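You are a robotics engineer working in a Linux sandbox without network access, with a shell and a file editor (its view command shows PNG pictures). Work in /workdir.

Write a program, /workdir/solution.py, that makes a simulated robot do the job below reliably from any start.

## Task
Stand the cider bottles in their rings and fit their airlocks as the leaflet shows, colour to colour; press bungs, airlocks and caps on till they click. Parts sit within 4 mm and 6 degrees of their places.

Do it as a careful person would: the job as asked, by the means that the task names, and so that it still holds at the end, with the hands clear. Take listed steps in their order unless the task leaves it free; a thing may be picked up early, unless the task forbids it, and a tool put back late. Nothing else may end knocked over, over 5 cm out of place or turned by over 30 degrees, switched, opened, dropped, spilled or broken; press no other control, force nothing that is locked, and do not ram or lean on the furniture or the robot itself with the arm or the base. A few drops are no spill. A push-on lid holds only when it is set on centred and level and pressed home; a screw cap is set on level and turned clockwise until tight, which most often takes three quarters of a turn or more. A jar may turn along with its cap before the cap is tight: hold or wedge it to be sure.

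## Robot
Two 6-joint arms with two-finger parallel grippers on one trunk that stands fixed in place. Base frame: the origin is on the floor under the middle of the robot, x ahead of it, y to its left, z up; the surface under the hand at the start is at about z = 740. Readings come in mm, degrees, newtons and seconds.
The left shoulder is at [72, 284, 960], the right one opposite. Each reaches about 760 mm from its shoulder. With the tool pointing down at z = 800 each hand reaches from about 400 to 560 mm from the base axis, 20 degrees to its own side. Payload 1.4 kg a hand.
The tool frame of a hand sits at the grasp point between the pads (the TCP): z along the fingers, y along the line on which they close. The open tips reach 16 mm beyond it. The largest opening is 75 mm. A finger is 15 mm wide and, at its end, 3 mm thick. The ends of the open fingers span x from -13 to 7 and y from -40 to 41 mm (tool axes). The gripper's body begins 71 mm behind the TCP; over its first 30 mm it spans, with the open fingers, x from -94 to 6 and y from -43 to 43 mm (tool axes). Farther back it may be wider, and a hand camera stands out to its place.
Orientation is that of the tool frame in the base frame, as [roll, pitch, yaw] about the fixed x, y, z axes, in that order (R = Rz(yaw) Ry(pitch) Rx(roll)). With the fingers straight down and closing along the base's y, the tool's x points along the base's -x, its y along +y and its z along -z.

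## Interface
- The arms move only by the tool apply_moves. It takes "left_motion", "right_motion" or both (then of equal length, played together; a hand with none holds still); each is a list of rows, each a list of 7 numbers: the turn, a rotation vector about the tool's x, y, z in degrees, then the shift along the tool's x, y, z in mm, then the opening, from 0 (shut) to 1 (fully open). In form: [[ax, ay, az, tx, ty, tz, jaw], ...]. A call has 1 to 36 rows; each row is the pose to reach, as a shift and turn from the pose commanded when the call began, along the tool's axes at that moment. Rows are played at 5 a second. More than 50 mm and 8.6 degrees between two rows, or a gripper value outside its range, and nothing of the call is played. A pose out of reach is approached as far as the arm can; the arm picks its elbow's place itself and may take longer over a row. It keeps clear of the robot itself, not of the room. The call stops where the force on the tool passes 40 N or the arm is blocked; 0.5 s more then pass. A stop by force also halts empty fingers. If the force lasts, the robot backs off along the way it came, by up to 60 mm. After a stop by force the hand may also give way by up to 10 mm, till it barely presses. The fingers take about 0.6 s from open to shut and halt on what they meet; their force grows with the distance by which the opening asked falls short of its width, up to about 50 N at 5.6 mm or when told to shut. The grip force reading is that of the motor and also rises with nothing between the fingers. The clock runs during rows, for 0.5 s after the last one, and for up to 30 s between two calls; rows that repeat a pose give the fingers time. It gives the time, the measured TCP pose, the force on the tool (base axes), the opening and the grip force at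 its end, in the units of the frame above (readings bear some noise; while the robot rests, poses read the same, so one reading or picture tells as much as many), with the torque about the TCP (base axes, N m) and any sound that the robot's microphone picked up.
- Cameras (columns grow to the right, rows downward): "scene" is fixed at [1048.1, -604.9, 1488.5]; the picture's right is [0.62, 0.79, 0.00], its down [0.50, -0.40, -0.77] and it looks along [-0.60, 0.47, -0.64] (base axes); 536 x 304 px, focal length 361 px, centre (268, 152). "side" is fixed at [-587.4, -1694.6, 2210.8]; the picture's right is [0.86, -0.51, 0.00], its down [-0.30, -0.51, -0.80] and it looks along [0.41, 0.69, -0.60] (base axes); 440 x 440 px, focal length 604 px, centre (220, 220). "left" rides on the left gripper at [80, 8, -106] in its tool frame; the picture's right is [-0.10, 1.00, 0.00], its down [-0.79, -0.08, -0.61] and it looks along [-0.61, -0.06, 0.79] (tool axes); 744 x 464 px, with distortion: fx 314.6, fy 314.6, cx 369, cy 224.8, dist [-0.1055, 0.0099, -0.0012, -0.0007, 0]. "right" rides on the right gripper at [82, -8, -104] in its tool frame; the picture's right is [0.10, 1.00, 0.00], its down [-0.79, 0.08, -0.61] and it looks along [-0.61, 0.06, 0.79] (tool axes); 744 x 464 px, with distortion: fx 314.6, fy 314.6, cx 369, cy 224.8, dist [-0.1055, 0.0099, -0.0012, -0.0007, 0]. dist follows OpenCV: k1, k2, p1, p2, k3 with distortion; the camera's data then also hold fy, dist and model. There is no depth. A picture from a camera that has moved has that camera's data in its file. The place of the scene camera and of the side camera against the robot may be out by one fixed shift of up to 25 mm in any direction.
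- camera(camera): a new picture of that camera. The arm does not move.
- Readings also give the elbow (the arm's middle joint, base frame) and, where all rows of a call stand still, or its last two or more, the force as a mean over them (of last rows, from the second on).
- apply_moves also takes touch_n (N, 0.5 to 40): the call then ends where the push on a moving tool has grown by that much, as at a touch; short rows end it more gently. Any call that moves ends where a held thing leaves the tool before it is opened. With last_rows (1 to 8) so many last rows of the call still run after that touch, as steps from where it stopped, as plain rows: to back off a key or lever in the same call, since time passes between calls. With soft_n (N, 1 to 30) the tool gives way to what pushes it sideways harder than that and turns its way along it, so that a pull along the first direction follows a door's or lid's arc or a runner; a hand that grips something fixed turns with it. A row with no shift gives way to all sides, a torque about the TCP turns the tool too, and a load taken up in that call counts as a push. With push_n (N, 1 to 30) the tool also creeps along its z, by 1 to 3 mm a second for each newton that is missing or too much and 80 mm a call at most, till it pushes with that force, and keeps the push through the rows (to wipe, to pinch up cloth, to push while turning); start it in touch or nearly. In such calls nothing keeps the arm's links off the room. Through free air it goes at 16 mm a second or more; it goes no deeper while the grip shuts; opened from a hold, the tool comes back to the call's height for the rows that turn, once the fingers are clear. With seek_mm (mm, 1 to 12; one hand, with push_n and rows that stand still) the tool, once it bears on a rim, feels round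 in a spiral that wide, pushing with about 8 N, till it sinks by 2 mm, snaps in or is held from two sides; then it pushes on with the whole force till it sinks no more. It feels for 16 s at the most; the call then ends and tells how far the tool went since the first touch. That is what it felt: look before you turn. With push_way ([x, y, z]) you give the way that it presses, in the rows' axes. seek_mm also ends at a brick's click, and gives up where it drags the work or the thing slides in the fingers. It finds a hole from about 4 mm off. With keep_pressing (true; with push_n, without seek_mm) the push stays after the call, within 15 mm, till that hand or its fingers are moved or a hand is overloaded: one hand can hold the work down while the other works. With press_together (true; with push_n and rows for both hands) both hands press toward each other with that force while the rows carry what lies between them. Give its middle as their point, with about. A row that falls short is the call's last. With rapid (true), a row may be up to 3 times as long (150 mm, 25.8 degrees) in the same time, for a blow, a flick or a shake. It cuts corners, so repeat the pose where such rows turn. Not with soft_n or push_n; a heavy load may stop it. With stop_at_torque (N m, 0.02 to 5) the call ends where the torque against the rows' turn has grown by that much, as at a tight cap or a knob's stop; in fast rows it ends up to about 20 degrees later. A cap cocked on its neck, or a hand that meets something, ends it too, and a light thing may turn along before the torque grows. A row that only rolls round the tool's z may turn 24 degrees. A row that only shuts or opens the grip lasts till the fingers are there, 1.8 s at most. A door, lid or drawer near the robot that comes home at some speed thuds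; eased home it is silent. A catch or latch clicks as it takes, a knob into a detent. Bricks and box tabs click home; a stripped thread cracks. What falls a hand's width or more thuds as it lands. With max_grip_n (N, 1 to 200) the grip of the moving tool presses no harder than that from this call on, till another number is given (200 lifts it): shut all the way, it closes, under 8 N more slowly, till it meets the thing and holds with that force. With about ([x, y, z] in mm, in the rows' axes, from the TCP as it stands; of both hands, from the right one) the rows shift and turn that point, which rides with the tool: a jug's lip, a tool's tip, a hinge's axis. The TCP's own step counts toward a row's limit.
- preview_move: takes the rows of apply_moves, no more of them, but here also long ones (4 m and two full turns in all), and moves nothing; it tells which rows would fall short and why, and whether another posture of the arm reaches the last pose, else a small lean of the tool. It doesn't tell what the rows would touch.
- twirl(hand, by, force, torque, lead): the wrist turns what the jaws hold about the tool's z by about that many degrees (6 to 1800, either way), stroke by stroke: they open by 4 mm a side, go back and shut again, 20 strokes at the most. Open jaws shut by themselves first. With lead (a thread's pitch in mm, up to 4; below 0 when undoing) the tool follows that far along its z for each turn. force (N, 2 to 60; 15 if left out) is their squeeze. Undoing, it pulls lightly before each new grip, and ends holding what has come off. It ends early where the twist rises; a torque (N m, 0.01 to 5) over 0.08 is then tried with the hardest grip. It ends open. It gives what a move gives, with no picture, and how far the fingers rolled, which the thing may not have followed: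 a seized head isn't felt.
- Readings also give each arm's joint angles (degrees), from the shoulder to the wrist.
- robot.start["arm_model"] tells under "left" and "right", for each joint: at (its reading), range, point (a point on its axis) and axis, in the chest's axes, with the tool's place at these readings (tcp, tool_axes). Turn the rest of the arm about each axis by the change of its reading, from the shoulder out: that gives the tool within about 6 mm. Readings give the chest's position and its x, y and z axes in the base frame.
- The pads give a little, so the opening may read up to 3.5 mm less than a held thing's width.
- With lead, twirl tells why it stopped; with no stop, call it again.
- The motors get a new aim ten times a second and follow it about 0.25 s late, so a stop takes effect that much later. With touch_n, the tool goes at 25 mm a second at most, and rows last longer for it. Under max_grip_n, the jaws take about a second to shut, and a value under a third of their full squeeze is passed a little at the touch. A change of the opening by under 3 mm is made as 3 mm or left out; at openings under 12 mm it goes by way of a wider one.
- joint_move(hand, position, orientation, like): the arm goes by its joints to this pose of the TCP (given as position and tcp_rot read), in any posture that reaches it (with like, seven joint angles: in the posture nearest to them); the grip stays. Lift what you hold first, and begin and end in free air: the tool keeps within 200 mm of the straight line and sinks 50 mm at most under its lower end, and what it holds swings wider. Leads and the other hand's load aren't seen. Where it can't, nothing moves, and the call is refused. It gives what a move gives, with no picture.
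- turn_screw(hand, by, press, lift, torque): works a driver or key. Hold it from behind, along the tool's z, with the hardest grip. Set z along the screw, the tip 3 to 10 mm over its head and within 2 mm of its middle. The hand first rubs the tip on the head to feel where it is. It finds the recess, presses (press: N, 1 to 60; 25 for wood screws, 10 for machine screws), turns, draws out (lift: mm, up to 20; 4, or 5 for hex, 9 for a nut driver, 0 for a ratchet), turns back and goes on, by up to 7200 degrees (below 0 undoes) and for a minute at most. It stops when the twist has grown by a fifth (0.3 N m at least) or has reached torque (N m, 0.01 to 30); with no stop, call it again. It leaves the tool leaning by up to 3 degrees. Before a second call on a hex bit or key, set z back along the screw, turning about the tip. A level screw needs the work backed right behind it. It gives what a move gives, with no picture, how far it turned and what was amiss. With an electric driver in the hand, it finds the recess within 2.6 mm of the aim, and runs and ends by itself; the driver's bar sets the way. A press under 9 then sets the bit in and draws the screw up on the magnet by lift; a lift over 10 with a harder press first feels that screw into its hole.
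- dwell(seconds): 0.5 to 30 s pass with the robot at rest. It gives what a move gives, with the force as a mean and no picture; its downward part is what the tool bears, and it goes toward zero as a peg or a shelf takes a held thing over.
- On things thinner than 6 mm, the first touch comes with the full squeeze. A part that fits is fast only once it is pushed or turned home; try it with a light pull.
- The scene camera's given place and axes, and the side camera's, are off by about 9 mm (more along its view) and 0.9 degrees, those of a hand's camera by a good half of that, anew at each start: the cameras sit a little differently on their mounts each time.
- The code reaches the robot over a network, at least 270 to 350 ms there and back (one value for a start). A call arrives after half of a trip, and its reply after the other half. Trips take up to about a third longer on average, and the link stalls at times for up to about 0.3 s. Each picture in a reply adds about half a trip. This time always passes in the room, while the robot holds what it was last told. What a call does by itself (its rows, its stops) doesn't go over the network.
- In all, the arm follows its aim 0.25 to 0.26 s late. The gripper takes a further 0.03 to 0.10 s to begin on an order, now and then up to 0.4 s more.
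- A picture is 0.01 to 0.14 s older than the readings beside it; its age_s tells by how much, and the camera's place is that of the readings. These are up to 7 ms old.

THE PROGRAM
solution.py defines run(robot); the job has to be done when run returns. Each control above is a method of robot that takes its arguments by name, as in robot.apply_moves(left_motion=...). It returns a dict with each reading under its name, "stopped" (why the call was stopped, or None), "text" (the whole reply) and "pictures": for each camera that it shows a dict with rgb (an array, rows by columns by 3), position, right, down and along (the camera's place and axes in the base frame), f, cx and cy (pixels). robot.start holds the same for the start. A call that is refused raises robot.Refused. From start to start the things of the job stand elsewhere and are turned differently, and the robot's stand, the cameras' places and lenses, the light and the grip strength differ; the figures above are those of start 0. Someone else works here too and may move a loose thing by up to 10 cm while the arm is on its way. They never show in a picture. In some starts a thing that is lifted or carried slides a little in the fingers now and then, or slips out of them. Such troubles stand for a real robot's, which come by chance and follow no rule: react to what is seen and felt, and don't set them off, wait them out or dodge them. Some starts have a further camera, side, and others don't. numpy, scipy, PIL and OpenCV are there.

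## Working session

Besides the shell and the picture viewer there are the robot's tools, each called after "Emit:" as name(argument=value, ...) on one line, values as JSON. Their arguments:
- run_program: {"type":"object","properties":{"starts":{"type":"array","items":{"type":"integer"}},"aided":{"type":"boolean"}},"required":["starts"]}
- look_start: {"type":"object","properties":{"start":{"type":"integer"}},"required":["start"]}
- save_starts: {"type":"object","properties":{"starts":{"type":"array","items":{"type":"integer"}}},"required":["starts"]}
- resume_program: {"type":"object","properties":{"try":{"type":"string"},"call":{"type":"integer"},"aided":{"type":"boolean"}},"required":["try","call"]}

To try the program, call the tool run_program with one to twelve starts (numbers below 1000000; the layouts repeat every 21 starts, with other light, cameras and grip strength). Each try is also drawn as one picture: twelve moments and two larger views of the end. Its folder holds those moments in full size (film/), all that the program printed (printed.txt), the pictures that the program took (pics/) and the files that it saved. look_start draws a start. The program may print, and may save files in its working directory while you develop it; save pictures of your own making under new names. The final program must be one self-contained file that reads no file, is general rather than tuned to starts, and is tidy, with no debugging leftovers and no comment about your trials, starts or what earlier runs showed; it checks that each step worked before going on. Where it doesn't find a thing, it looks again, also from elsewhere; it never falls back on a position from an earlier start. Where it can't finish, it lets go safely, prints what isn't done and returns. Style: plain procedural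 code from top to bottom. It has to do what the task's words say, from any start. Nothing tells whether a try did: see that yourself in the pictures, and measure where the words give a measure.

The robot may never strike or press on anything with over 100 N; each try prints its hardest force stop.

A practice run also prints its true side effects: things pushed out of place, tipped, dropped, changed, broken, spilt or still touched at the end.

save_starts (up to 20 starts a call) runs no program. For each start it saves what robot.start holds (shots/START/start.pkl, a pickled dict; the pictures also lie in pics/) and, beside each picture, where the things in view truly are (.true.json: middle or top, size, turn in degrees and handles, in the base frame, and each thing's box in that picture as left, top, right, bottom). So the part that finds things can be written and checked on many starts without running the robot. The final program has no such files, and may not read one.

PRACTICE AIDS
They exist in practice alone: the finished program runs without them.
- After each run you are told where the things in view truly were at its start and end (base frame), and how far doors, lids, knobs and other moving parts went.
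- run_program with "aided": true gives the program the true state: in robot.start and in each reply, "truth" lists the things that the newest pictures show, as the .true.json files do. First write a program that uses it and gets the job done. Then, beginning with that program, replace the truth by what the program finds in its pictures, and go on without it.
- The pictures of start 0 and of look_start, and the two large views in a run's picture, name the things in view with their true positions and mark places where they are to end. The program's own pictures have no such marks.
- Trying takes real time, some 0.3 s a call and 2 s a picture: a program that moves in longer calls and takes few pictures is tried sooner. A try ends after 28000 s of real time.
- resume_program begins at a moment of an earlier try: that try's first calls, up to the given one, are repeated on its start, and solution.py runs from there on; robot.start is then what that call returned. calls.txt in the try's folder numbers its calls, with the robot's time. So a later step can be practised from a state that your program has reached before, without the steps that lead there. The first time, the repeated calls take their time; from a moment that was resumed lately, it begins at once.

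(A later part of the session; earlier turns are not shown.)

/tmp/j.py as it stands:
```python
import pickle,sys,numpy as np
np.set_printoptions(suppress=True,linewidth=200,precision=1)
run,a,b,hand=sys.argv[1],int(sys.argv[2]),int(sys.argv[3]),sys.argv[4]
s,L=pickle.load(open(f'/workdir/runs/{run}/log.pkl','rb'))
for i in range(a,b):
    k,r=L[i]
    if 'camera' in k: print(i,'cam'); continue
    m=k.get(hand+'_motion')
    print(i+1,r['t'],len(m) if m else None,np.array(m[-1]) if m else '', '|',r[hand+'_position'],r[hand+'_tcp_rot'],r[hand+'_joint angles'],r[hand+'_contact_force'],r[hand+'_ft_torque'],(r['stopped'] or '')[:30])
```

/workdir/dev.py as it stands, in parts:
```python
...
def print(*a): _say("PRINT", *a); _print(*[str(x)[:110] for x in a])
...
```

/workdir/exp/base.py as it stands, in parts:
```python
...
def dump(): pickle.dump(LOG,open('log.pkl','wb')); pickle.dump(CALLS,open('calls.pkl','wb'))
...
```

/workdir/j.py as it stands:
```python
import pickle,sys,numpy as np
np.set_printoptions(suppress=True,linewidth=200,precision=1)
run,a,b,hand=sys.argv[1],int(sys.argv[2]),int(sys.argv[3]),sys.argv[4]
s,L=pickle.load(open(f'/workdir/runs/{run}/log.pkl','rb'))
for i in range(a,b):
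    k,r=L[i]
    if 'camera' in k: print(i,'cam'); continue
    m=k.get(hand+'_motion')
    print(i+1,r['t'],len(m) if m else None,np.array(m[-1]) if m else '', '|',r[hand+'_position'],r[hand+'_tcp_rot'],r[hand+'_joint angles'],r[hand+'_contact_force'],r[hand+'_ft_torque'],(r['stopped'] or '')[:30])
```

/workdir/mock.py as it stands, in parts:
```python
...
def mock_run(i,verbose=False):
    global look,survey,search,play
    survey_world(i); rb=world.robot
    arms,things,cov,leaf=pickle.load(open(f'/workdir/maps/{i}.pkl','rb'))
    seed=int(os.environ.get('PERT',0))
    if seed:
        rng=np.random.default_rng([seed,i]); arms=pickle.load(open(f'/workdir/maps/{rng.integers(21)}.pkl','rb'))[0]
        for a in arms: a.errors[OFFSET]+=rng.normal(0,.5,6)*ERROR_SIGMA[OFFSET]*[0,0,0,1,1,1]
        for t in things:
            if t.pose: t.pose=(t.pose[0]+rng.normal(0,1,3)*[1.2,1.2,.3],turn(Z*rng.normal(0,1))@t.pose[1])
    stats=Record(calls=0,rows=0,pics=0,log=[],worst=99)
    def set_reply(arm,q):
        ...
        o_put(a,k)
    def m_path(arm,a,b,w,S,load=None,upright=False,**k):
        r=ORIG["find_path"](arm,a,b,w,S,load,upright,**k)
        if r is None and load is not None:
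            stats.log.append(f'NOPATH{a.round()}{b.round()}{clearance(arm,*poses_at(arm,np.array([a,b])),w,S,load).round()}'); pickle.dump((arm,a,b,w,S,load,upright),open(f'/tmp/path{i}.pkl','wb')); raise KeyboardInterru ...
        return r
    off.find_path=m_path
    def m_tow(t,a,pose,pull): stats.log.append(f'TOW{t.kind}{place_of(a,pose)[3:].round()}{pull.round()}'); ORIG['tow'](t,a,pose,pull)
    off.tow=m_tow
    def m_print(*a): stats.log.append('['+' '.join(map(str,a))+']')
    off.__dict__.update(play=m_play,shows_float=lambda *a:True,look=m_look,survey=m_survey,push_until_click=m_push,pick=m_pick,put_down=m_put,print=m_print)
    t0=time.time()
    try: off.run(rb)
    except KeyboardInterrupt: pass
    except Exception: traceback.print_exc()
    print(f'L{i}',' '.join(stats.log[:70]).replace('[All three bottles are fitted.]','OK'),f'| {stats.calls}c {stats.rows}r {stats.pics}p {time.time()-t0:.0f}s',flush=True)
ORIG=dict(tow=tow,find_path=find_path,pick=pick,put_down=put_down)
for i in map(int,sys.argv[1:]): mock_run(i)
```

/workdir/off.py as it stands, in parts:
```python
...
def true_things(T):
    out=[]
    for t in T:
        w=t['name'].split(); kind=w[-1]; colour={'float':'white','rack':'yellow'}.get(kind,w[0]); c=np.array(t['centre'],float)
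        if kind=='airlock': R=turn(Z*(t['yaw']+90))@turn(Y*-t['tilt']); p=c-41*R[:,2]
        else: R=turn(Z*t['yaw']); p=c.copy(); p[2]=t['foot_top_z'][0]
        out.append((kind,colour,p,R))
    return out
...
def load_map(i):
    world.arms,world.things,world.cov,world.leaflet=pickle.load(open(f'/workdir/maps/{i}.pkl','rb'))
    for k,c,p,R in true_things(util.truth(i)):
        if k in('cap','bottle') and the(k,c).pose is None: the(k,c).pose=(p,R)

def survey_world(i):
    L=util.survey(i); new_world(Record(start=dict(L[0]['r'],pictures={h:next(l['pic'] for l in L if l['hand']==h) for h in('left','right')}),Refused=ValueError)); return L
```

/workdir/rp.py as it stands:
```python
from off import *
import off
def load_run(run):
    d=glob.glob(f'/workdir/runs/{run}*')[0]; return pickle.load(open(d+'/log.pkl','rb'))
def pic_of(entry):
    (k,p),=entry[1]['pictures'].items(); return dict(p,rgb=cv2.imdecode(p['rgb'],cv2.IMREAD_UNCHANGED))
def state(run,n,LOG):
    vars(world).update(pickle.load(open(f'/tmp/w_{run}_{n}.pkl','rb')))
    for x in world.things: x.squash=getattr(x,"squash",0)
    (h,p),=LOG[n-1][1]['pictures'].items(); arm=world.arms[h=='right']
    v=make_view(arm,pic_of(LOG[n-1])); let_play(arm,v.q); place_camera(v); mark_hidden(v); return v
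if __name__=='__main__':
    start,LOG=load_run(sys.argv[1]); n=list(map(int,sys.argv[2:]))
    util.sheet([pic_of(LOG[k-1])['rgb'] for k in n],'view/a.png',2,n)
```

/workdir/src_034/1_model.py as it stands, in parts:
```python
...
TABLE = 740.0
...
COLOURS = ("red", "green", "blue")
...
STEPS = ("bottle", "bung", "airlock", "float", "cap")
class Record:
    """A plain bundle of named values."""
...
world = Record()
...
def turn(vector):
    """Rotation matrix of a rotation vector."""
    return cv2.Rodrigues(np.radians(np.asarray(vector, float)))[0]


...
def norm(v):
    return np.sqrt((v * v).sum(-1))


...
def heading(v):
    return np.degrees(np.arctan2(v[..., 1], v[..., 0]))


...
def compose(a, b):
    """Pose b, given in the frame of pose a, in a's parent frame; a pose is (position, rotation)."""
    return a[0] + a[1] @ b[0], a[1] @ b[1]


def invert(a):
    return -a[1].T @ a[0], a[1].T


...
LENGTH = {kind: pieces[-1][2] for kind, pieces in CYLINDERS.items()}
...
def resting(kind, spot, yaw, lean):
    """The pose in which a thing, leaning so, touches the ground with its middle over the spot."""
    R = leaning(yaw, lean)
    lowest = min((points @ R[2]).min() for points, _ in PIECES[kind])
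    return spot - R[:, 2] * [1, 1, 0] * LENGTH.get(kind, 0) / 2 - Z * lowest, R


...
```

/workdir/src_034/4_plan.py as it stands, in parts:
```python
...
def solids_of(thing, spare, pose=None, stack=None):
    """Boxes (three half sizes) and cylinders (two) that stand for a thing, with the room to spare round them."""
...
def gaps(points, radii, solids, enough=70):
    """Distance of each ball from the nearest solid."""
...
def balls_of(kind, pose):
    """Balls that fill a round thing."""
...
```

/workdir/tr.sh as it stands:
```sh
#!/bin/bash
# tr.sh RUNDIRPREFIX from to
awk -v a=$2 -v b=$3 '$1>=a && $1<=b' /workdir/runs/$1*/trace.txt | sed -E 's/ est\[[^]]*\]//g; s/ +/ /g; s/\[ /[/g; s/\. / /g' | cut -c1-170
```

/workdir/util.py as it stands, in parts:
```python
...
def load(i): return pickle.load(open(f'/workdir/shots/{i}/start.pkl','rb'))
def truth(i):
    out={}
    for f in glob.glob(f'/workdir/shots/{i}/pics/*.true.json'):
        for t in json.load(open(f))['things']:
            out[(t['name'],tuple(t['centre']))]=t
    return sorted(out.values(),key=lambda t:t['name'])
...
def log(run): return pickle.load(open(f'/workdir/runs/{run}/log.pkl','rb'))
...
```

```bash
cd /workdir && ./tr.sh 034_start327 135 160 | grep -v None | cut -c1-150; ./tr.sh 034_start320 155 176 | grep -v None | cut -c1-150; python - <<'E'
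from rp import *
for run,nm,a,b in(('034_start327','green bung',140,162),('034_start320','red bung',168,180)):
    start,LOG=load_run(run)
    print([(n+1,t['centre'],t['tilt']) for n,(k,r) in enumerate(LOG[:b]) if n>=a for t in r.get('truth') or [] if t['name']==nm])
E
python j.py 034_start327 155 159 right | cut -c1-170; python rp.py 034_start327 157 159
```

```text
138 295.4 look bun-g[0.99 n66 s1.1] t0 err[0.9 0.6 -0.5] t0
140 298.4 look bun-g[1.00 n72 s0.6] t0 err[0.8 0.9 -0.5] t0
142 302.5 settle miss[-0.1 -0.7 -1.1] trim[0 0.2 -0.2 -0.4 0 -0.1]
143 304.8 set_jaws w29.7 f12.5
144 307.5 put_down right 
145 307.5 look bun-g[0.92 n67 s1.5] t2 err[2.2 -0.2 -0.7] t1
149 327.8 look bun-g[0.89 n65 s0.6] t5 err[-4.6 1.2 -0.3] t4
150 330.3 settle miss[-0.7 -0.6 0.1] trim[0 0 0 0 0 0.]
152 333.8 set_jaws w49.5 f0.1
153 335.6 pick bun-g [-29 20 0 0 20 34 0.]
157 351.4 look bun-g[0.98 n62 s0.2] t0 err[-3.5 1.4 -0 ] t0
159 354.7 locate bun-g 1.0 t86 err[-6.6 8.5 0.9] t90
159 354.7 look bun-g[1.00 n22 s1.6] t86 err[-6.6 8.5 0.9] t90
159 354.7 PRINT green bung: it has moved
159 354.7 recover 
159 354.7 pick bun-g [310 20 0 0 20 34 0.]
155 326.6 pick bun-r [38 56 0 0 20 34 6.]
158 335.6 locate air-b 0.84 t89 err[-2.7 -4.1 -1.1] t90
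158 335.6 look bun-r[0.99 n68 s0.9] t0 err[-0.7 -0.6 -0.9] t0
160 338.6 look bun-r[1.00 n75 s1.6] t0 err[-1.2 0.1 -0.8] t0
165 345.6 settle miss[-1.8 -0.1 -4.3] trim[0 0.2 -0.3 0.4 0.1 -0.1]
166 349.1 set_jaws w30.0 f9.7
167 351.7 put_down right 
168 351.7 look bun-r[0.87 n65 s1.3] t0 err[-0.7 1.6 -0.3] t0
171 363.2 look bun-r[0.88 n66 s0.7] t4 err[-1.3 -0.1 0.6] t4
172 365.5 settle miss[-0.5 -0.6 0.1] trim[0 0 0 0 0 0.]
174 368.9 set_jaws w49.8 f0.0
175 370.7 pick bun-r [-53 16 0 0 20 34 0.]
[(141, [764.0, -349.0, 753.0], 0), (142, [764.0, -349.0, 753.0], 0), (143, [765.0, -349.0, 754.0], 1), (144, [764.0, -349.0, 784.0], 1), (145, [764.0, -349.0, 784.0], 1), (146, [711.0, -344.0, 830.0], 13), (147, [449.0, 56.0, 1004.0], 4), (148, [369.0, 129.0, 776.0], 4), (149, [369.0, 129.0, 776.0], 4), (150, [368.0, 128.0, 760.0], 3), (151, [368.0, 129.0, 753.0], 3), (152, [368.0, 128.0, 753.0], 0), (153, [368.0, 128.0, 753.0], 0), (154, [368.0, 128.0, 753.0], 0), (155, [368.0, 128.0, 753.0], 0), (156, [368.0, 128.0, 753.0], 0), (157, [368.0, 128.0, 753.0], 0), (158, [376.0, 55.0, 756.0], 90), (159, [376.0, 55.0, 756.0], 90), (160, [376.0, 55.0, 756.0], 90), (161, [376.0, 55.0, 756.0], 90), (162, [376.0, 55.0, 756.0], 90)]
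[(169, [582.0, -3.0, 896.0], 0), (170, [273.0, 21.0, 777.0], 4), (171, [273.0, 21.0, 777.0], 4), (172, [273.0, 23.0, 758.0], 4), (173, [274.0, 24.0, 754.0], 4), (174, [274.0, 23.0, 753.0], 0), (175, [274.0, 23.0, 753.0], 0), (176, [274.0, 23.0, 753.0], 0), (177, [239.0, 80.0, 756.0], 87), (178, [239.0, 79.0, 756.0], 90), (179, [239.0, 79.0, 756.0], 90), (180, [239.0, 79.0, 756.0], 90)]
156 351.4 None  | [269.9, -436.6, 1094.1] [-179.5, 25.3, 144.8] [-32.4, -12.7, 0.0, 90.0, 77.5, 91.7, 2.6] [1.1, 0.3, 1.3] [0.01, 0.01, 0.0] 
156 cam
158 354.7 None  | [269.9, -436.5, 1094.0] [-179.5, 25.3, 144.8] [-32.3, -12.7, 0.0, 90.0, 77.5, 91.7, 2.6] [0.0, -0.2, 0.1] [-0.02, -0.02, 0.01] 
158 cam
```

View /workdir/view/a.png

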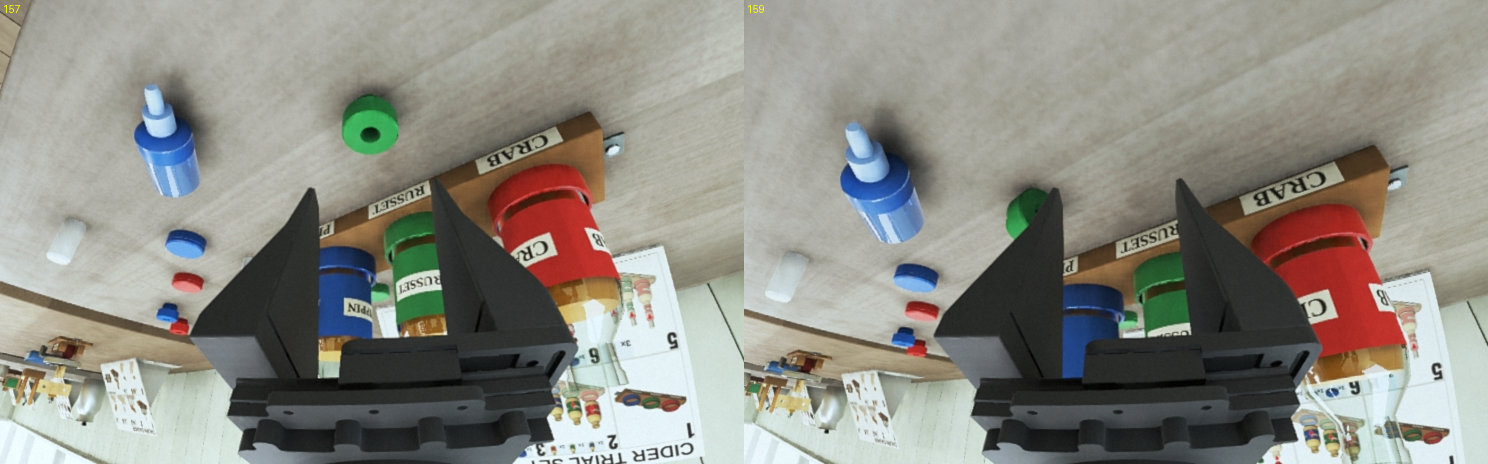

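```bash
cd /workdir && cat > lay.py <<'E'
from off import *
import matplotlib; matplotlib.use('Agg'); import matplotlib.pyplot as plt
L=[]
for i in range(21):
    survey_world(i); arms,things,cov,leaf=pickle.load(open(f'/workdir/maps/{i}.pkl','rb'))
    P={(t.kind,t.colour,k):t.pose for k,t in enumerate(things)}
    for k,c,p,R in true_things(util.truth(i)):
        for key in P:
            if key[:2]==(k,c) and P[key] is None and k in('cap','bottle'): P[key]=(p,R)
    r={c:P[('ring',c,k)][0] for k,c in enumerate(COLOURS)}
    yaw=heading(r['red']-r['blue'])-90; F=(np.r_[r['green'][:2],0],turn(Z*yaw))
    L.append((F,{key:compose(invert(F),p) for key,p in P.items() if p},leaf and (compose(invert(F),leaf[0]),leaf[1])))
    rk=L[-1][1].get(('rack','yellow',15))
    print(i,F[0][:2].round(),'%.0f'%yaw,'rack',rk[0][:2].round(),'%.0f'%(heading(rk[1][:,0])%180),'leaf',leaf and L[-1][2][0][0].round(),leaf and '%.0f'%heading(L[-1][2][0][1][:,0]),leaf and leaf[1].round()[1])
pickle.dump(L,open('lay.pkl','wb'))
fig,ax=plt.subplots(1,2,figsize=(16,7)); col=dict(bottle='k',bung='r',cap='g',airlock='b',float='c',rack='y',ring='m')
for F,P,leaf in L:
    for (k,c,_),p in P.items():
        m=p[0]+p[1][:,2]*LENGTH.get(k,0)/2; ax[0].plot(-m[1],m[0],'o',color=col[k],ms=4); m=F[0]+F[1]@m; ax[1].plot(-m[1],m[0],'o',color=col[k],ms=4)
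for a in ax: a.set_aspect('equal'); a.grid()
plt.tight_layout(); plt.savefig('view/a.png',dpi=80)
E
python lay.py
```

```text
Traceback (most recent call last):
  File "/workdir/lay.py", line 2, in <module>
    import matplotlib; matplotlib.use('Agg'); import matplotlib.pyplot as plt
    ^^^^^^^^^^^^^^^^^
ModuleNotFoundError: No module named 'matplotlib'
```

View /workdir/view/a.png

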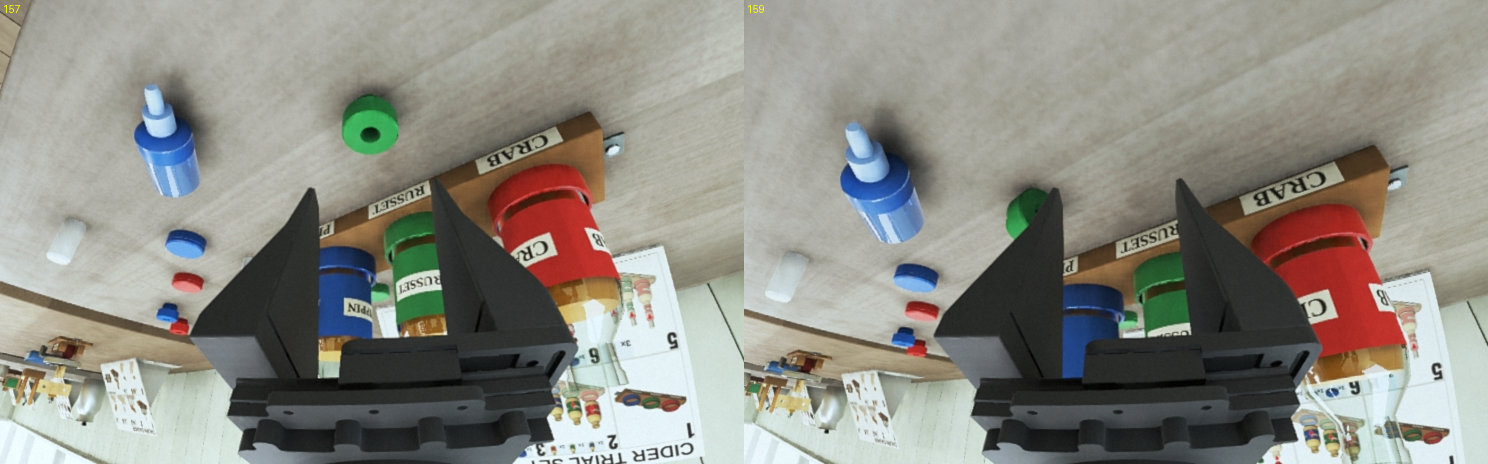

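```bash
cd /workdir && python - <<'E'
s=open('lay.py').read()
s=s.replace("import matplotlib; matplotlib.use('Agg'); import matplotlib.pyplot as plt\n","")
s=s[:s.index("fig,ax")]+'''
im=np.full((520,1500,3),255,np.uint8); col=dict(bottle=(0,0,0),bung=(0,0,255),cap=(0,160,0),airlock=(255,0,0),float=(200,200,0),rack=(0,200,255),ring=(255,0,255))
for F,P,leaf in L:
    for (k,c,_),p in P.items():
        m=p[0]+p[1][:,2]*LENGTH.get(k,0)/2; cv2.circle(im,(int(300-m[1]*.55),int(260-m[0]*.55)),3,col[k],-1); m=F[0]+F[1]@m; cv2.circle(im,(int(1170-m[1]*.55),int(500-m[0]*.55)),3,col[k],-1)
for y in(300,-300): cv2.circle(im,(int(1170-y*.55),int(500-60*.55)),int(700*.55),(150,150,150))
cv2.imwrite('view/a.png',im)
A={k:np.array([p[0]+p[1][:,2]*LENGTH.get(k,0)/2 for F,P,l in L for (kk,c,_),p in P.items() if kk==k]) for k in STEPS}
for k in A: print(k,A[k].min(0)[:2].round(),A[k].max(0)[:2].round())
D={}
for F,P,l in L:
    M=[(k,p[0]+p[1][:,2]*LENGTH.get(k,0)/2) for (k,c,_),p in P.items() if k in STEPS]
    for a in range(len(M)):
        for b in range(a): D.setdefault(tuple(sorted((M[a][0],M[b][0]))),[]).append(norm((M[a][1]-M[b][1])[:2]))
print({k[0][:3]+k[1][:3]:np.sort(v)[:3].round().tolist() for k,v in D.items()})
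'''
open('lay.py','w').write(s)
E
python lay.py
```

```text
0 [497. -50.] -0 rack [ 110. -300.] 90 leaf [348.  46. 858.] -9 214.0
1 [498. 101.] 0 rack [ 110. -300.] 90 leaf [378.  74. 858.] -12 221.0
2 [498. 300.] -0 rack [ 111. -300.] 90 leaf [ 368. -105.  858.] 7 221.0
3 [499. 100.] -0 rack [ 111. -300.] 90 leaf [379.  40. 858.] 5 224.0
4 [321. 461.] 44 rack [ 111. -300.] 90 leaf [357. -18. 858.] -3 217.0
5 [444. 250.] 0 rack [ 111. -300.] 90 leaf [382. -34. 858.] 5 222.0
6 [497.   0.] 0 rack [  98. -297.] 90 leaf [377. -38. 858.] -8 223.0
7 [450. 351.] -0 rack [  98. -305.] 94 leaf [365. -50. 858.] -1 218.0
8 [501. 200.] -0 rack [  81. -293.] 76 leaf [381.  29. 858.] -11 221.0
9 [500. 100.] -0 rack [ 111. -300.] 90 leaf [379.   5. 858.] -5 222.0
10 [449. 350.] -0 rack [ 111. -300.] 90 leaf [348.   8. 858.] -4 219.0
11 [547. -52.] -1 rack [ 110. -300.] 90 leaf [352.  70. 858.] -14 215.0
12 [499. 100.] -0 rack [  90. -313.] 91 leaf [321.  27. 858.] -5 227.0
13 [498.  99.] -0 rack [ 110. -300.] 90 leaf [378. -48. 858.] 6 221.0
14 [498. 301.] 0 rack [ 111. -301.] 90 leaf [360. -58. 858.] -6 222.0
15 [501. -51.] -0 rack [ 110. -300.] 90 leaf [ 357. -110.  858.] 1 210
16 [500. 199.] -1 rack [ 111. -300.] 90 leaf [373.  12. 858.] -5 223.0
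17 [503. 300.] -0 rack [ 111. -301.] 90 leaf [344.  57. 858.] 2 222.0
18 [500. 100.] 0 rack [ 110. -300.] 90 leaf [288. 122. 858.] 6 225.0
19 [497. 300.] 0 rack [ 151. -303.] 89 leaf [383. -56. 858.] 11 224.0
20 [499.   0.] 0 rack [ 113. -328.] 94 leaf [350.  81. 858.] 4 213.0
bottle [-200.  -34.] [245. 501.]
bung [-238. -573.] [285. -61.]
airlock [-202. -541.] [228. 150.]
float [-226. -573.] [271. 128.]
cap [-224. -555.] [248.  70.]
{'botbot': [121.0, 122.0, 129.0], 'botbun': [110.0, 136.0, 220.0], 'bunbun': [66.0, 67.0, 79.0], 'botcap': [110.0, 119.0, 127.0], 'buncap': [62.0, 70.0, 72.0], 'capcap': [90.0, 91.0, 117.0], 'airbot': [105.0, 120.0, 127.0], 'airbun': [56.0, 59.0, 63.0], 'aircap': [2.0, 9.0, 46.0], 'airair': [68.0, 87.0, 90.0], 'botflo': [93.0, 95.0, 99.0], 'bunflo': [52.0, 70.0, 71.0], 'capflo': [66.0, 66.0, 75.0], 'airflo': [49.0, 52.0, 71.0], 'floflo': [47.0, 68.0, 71.0]}
```

View /workdir/view/a.png

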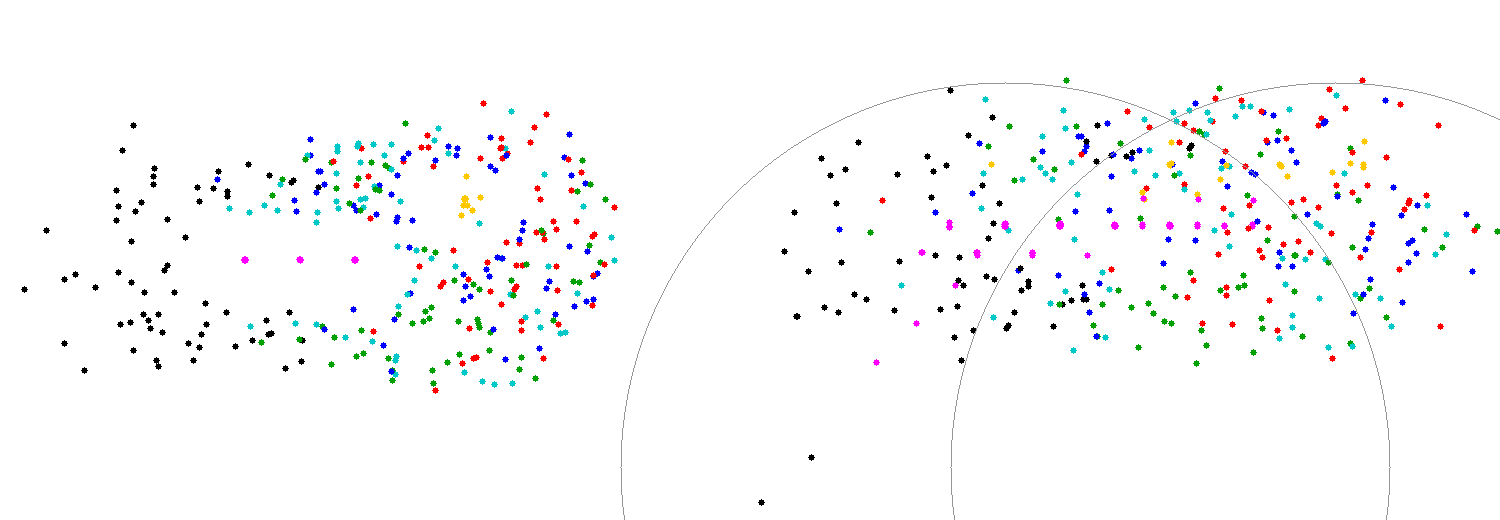

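```bash
cd /workdir && cat > synth.py <<'E'
from off import *
L=pickle.load(open('/workdir/lay.pkl','rb'))
def synth(seed):
    rng=np.random.default_rng(seed)
    arms,things,cov,_=pickle.load(open(f'/workdir/maps/{rng.integers(21)}.pkl','rb'))
    _,P0,leaf=L[rng.integers(21)]
    pool={k:np.array([p[0]+p[1][:,2]*LENGTH.get(k,0)/2 for F,P,l in L for (kk,c,_),p in P.items() if kk==k]) for k in STEPS}
    while True:
        S=[Record(pose=(np.array([0,0,TABLE]),turn(Z*90)),half=np.array(h),spare=8) for h in([150,47,20],[176,10,6])]; M=[]; out=[]
        rack=P0[('rack','yellow',15)]; S.append(Record(pose=compose(rack,(15*Z,np.eye(3))),half=np.array([90,30,15]),spare=0))
        for k,t in enumerate(things):
            if t.kind in('ring','rack'): out.append(P0[(t.kind,t.colour,k)]); continue
            while True:
                m=pool[t.kind][rng.integers(len(pool[t.kind]))]+rng.normal(0,22,3); m[2]=TABLE
                if (m[:2]<pool[t.kind].min(0)[:2]-5).any() or (m[:2]>pool[t.kind].max(0)[:2]+5).any(): continue
                pose=resting(t.kind,m,rng.uniform(0,360),90*(t.kind=='airlock')); B=balls_of(t.kind,pose)
                if gaps(B[:,:3],B[:,3],S).min()>7 and all(norm((m-x)[:2])>r+(60 if t.kind=='bottle' else 24) for x,r in M): break
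            M.append((m,60 if t.kind=='bottle' else 24)); S+=solids_of(Record(kind=t.kind,stack=[t.kind]),0,pose); out.append(pose)
        stands=[(np.array([x,y,0.]),np.eye(3)) for x in(450,500,550) for y in range(-100,401,50)]
        if rng.random()<.12: stands=[(np.array([321+dx,461+dy,0.]),turn(Z*45)) for dx in(0,35) for dy in(0,-70,-140)]
        C=np.array([m for m,r in M]); ok=[]
        for F in stands:
            W=F[0]+C@F[1].T; d=np.min([norm((W-a.base)[:,:2]) for a in arms],axis=0)
            if d.max()<705 and d.min()>200 and ((W[:,0]>240)|(abs(W[:,1])>600)).all(): ok.append((d.max()+rng.uniform(0,60)+15*(F[0][0]!=500),F))
        if ok: break
    F=min(ok,key=lambda o:o[0])[1]
    for t,p in zip(things,out): t.pose=compose(F,p)
    return arms,things,cov,(compose(F,leaf[0]),leaf[1])
E
python - <<'E'
s=open('/workdir/mock.py').read()
s=s.replace("survey_world(i); rb=world.robot\n    arms,things,cov,leaf=pickle.load(open(f'/workdir/maps/{i}.pkl','rb'))","survey_world(i%21); rb=world.robot\n    import synth\n    arms,things,cov,leaf=synth.synth(i) if i>20 else pickle.load(open(f'/workdir/maps/{i}.pkl','rb'))")
s=s.replace("true_things(util.truth(i)):","true_things(util.truth(i%21)):")
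s=s.replace("    off.tow=m_tow\n","    off.tow=m_tow\n    def m_forget(t): t.kept=t.pose; ORIG['forget'](t)\n    def m_search(t): t.pose,t.lost=t.kept,False\n    off.forget=m_forget; off.search=m_search\n")
s=s.replace("ORIG=dict(","ORIG=dict(forget=forget,")
s=s.replace("    print(f'L{i}'","    if 'All three' not in stats.log[-1]: pickle.dump({k:v for k,v in vars(world).items() if k!='robot'},open(f'/tmp/w_mock_{i}.pkl','wb'))\n    print(f'L{i}'")
open('/workdir/mock.py','w').write(s)
open('/workdir/msum.py','w').write('''import sys,re,collections
ok=0;n=0
for f in sys.argv[1:]:
  for l in open(f):
    if not l.startswith('L'): print(l[:150].rstrip()); continue
    w=l.split(); n+=1; good=' OK' in l; ok+=good
    msg=collections.Counter(re.findall(r'\\[([a-zA-Z][^\\]]*)\\]',l))
    if msg or not good: print(w[0],sum('>' in x for x in w),'relays',dict(msg),'OK' if good else 'FAIL '+('' if msg else l[-230:].strip()),w[-1])
print(ok,'of',n)
''')
E
(python mock.py $(seq 100 2 158) > /tmp/m1.txt 2>&1 &); python mock.py $(seq 101 2 159) > /tmp/m2.txt 2>&1; sleep 60; python msum.py /tmp/m1.txt /tmp/m2.txt
```

```text
Still running in the background as job /tmp/bash_jobs.1000/3df3f853bcdc (pid 17917).
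```

```bash
cd /workdir && python msum.py /tmp/m1.txt /tmp/m2.txt | tail -40; wc -l src/*.py; cat mk.sh
```

```text
L138 2 relays {'white float: no hand can get at it': 11, 'Not fitted: red cap, green cap, blue cap, white float': 1} FAIL  27s
L135 0 relays {'red bung: no hand can get at it': 11, 'Not fitted: red bung, red cap, green cap, blue cap, red airlock, green airlock, blue airlock, white float, white float, white float': 1} FAIL  13s
L145 3 relays {'green bung: something is in the way': 1} OK 34s
58 of 60
   233 src/1_model.py
   472 src/2_see.py
   321 src/3_find.py
   486 src/4_plan.py
   259 src/5_move.py
   451 src/6_job.py
  2222 total
#!/bin/bash
cd /workdir; cat src/[0-9]_*.py > solution.py; [ "$1" = final ] || cat dev.py "$@" >> solution.py; python -c "import ast;ast.parse(open('solution.py').read())"
```

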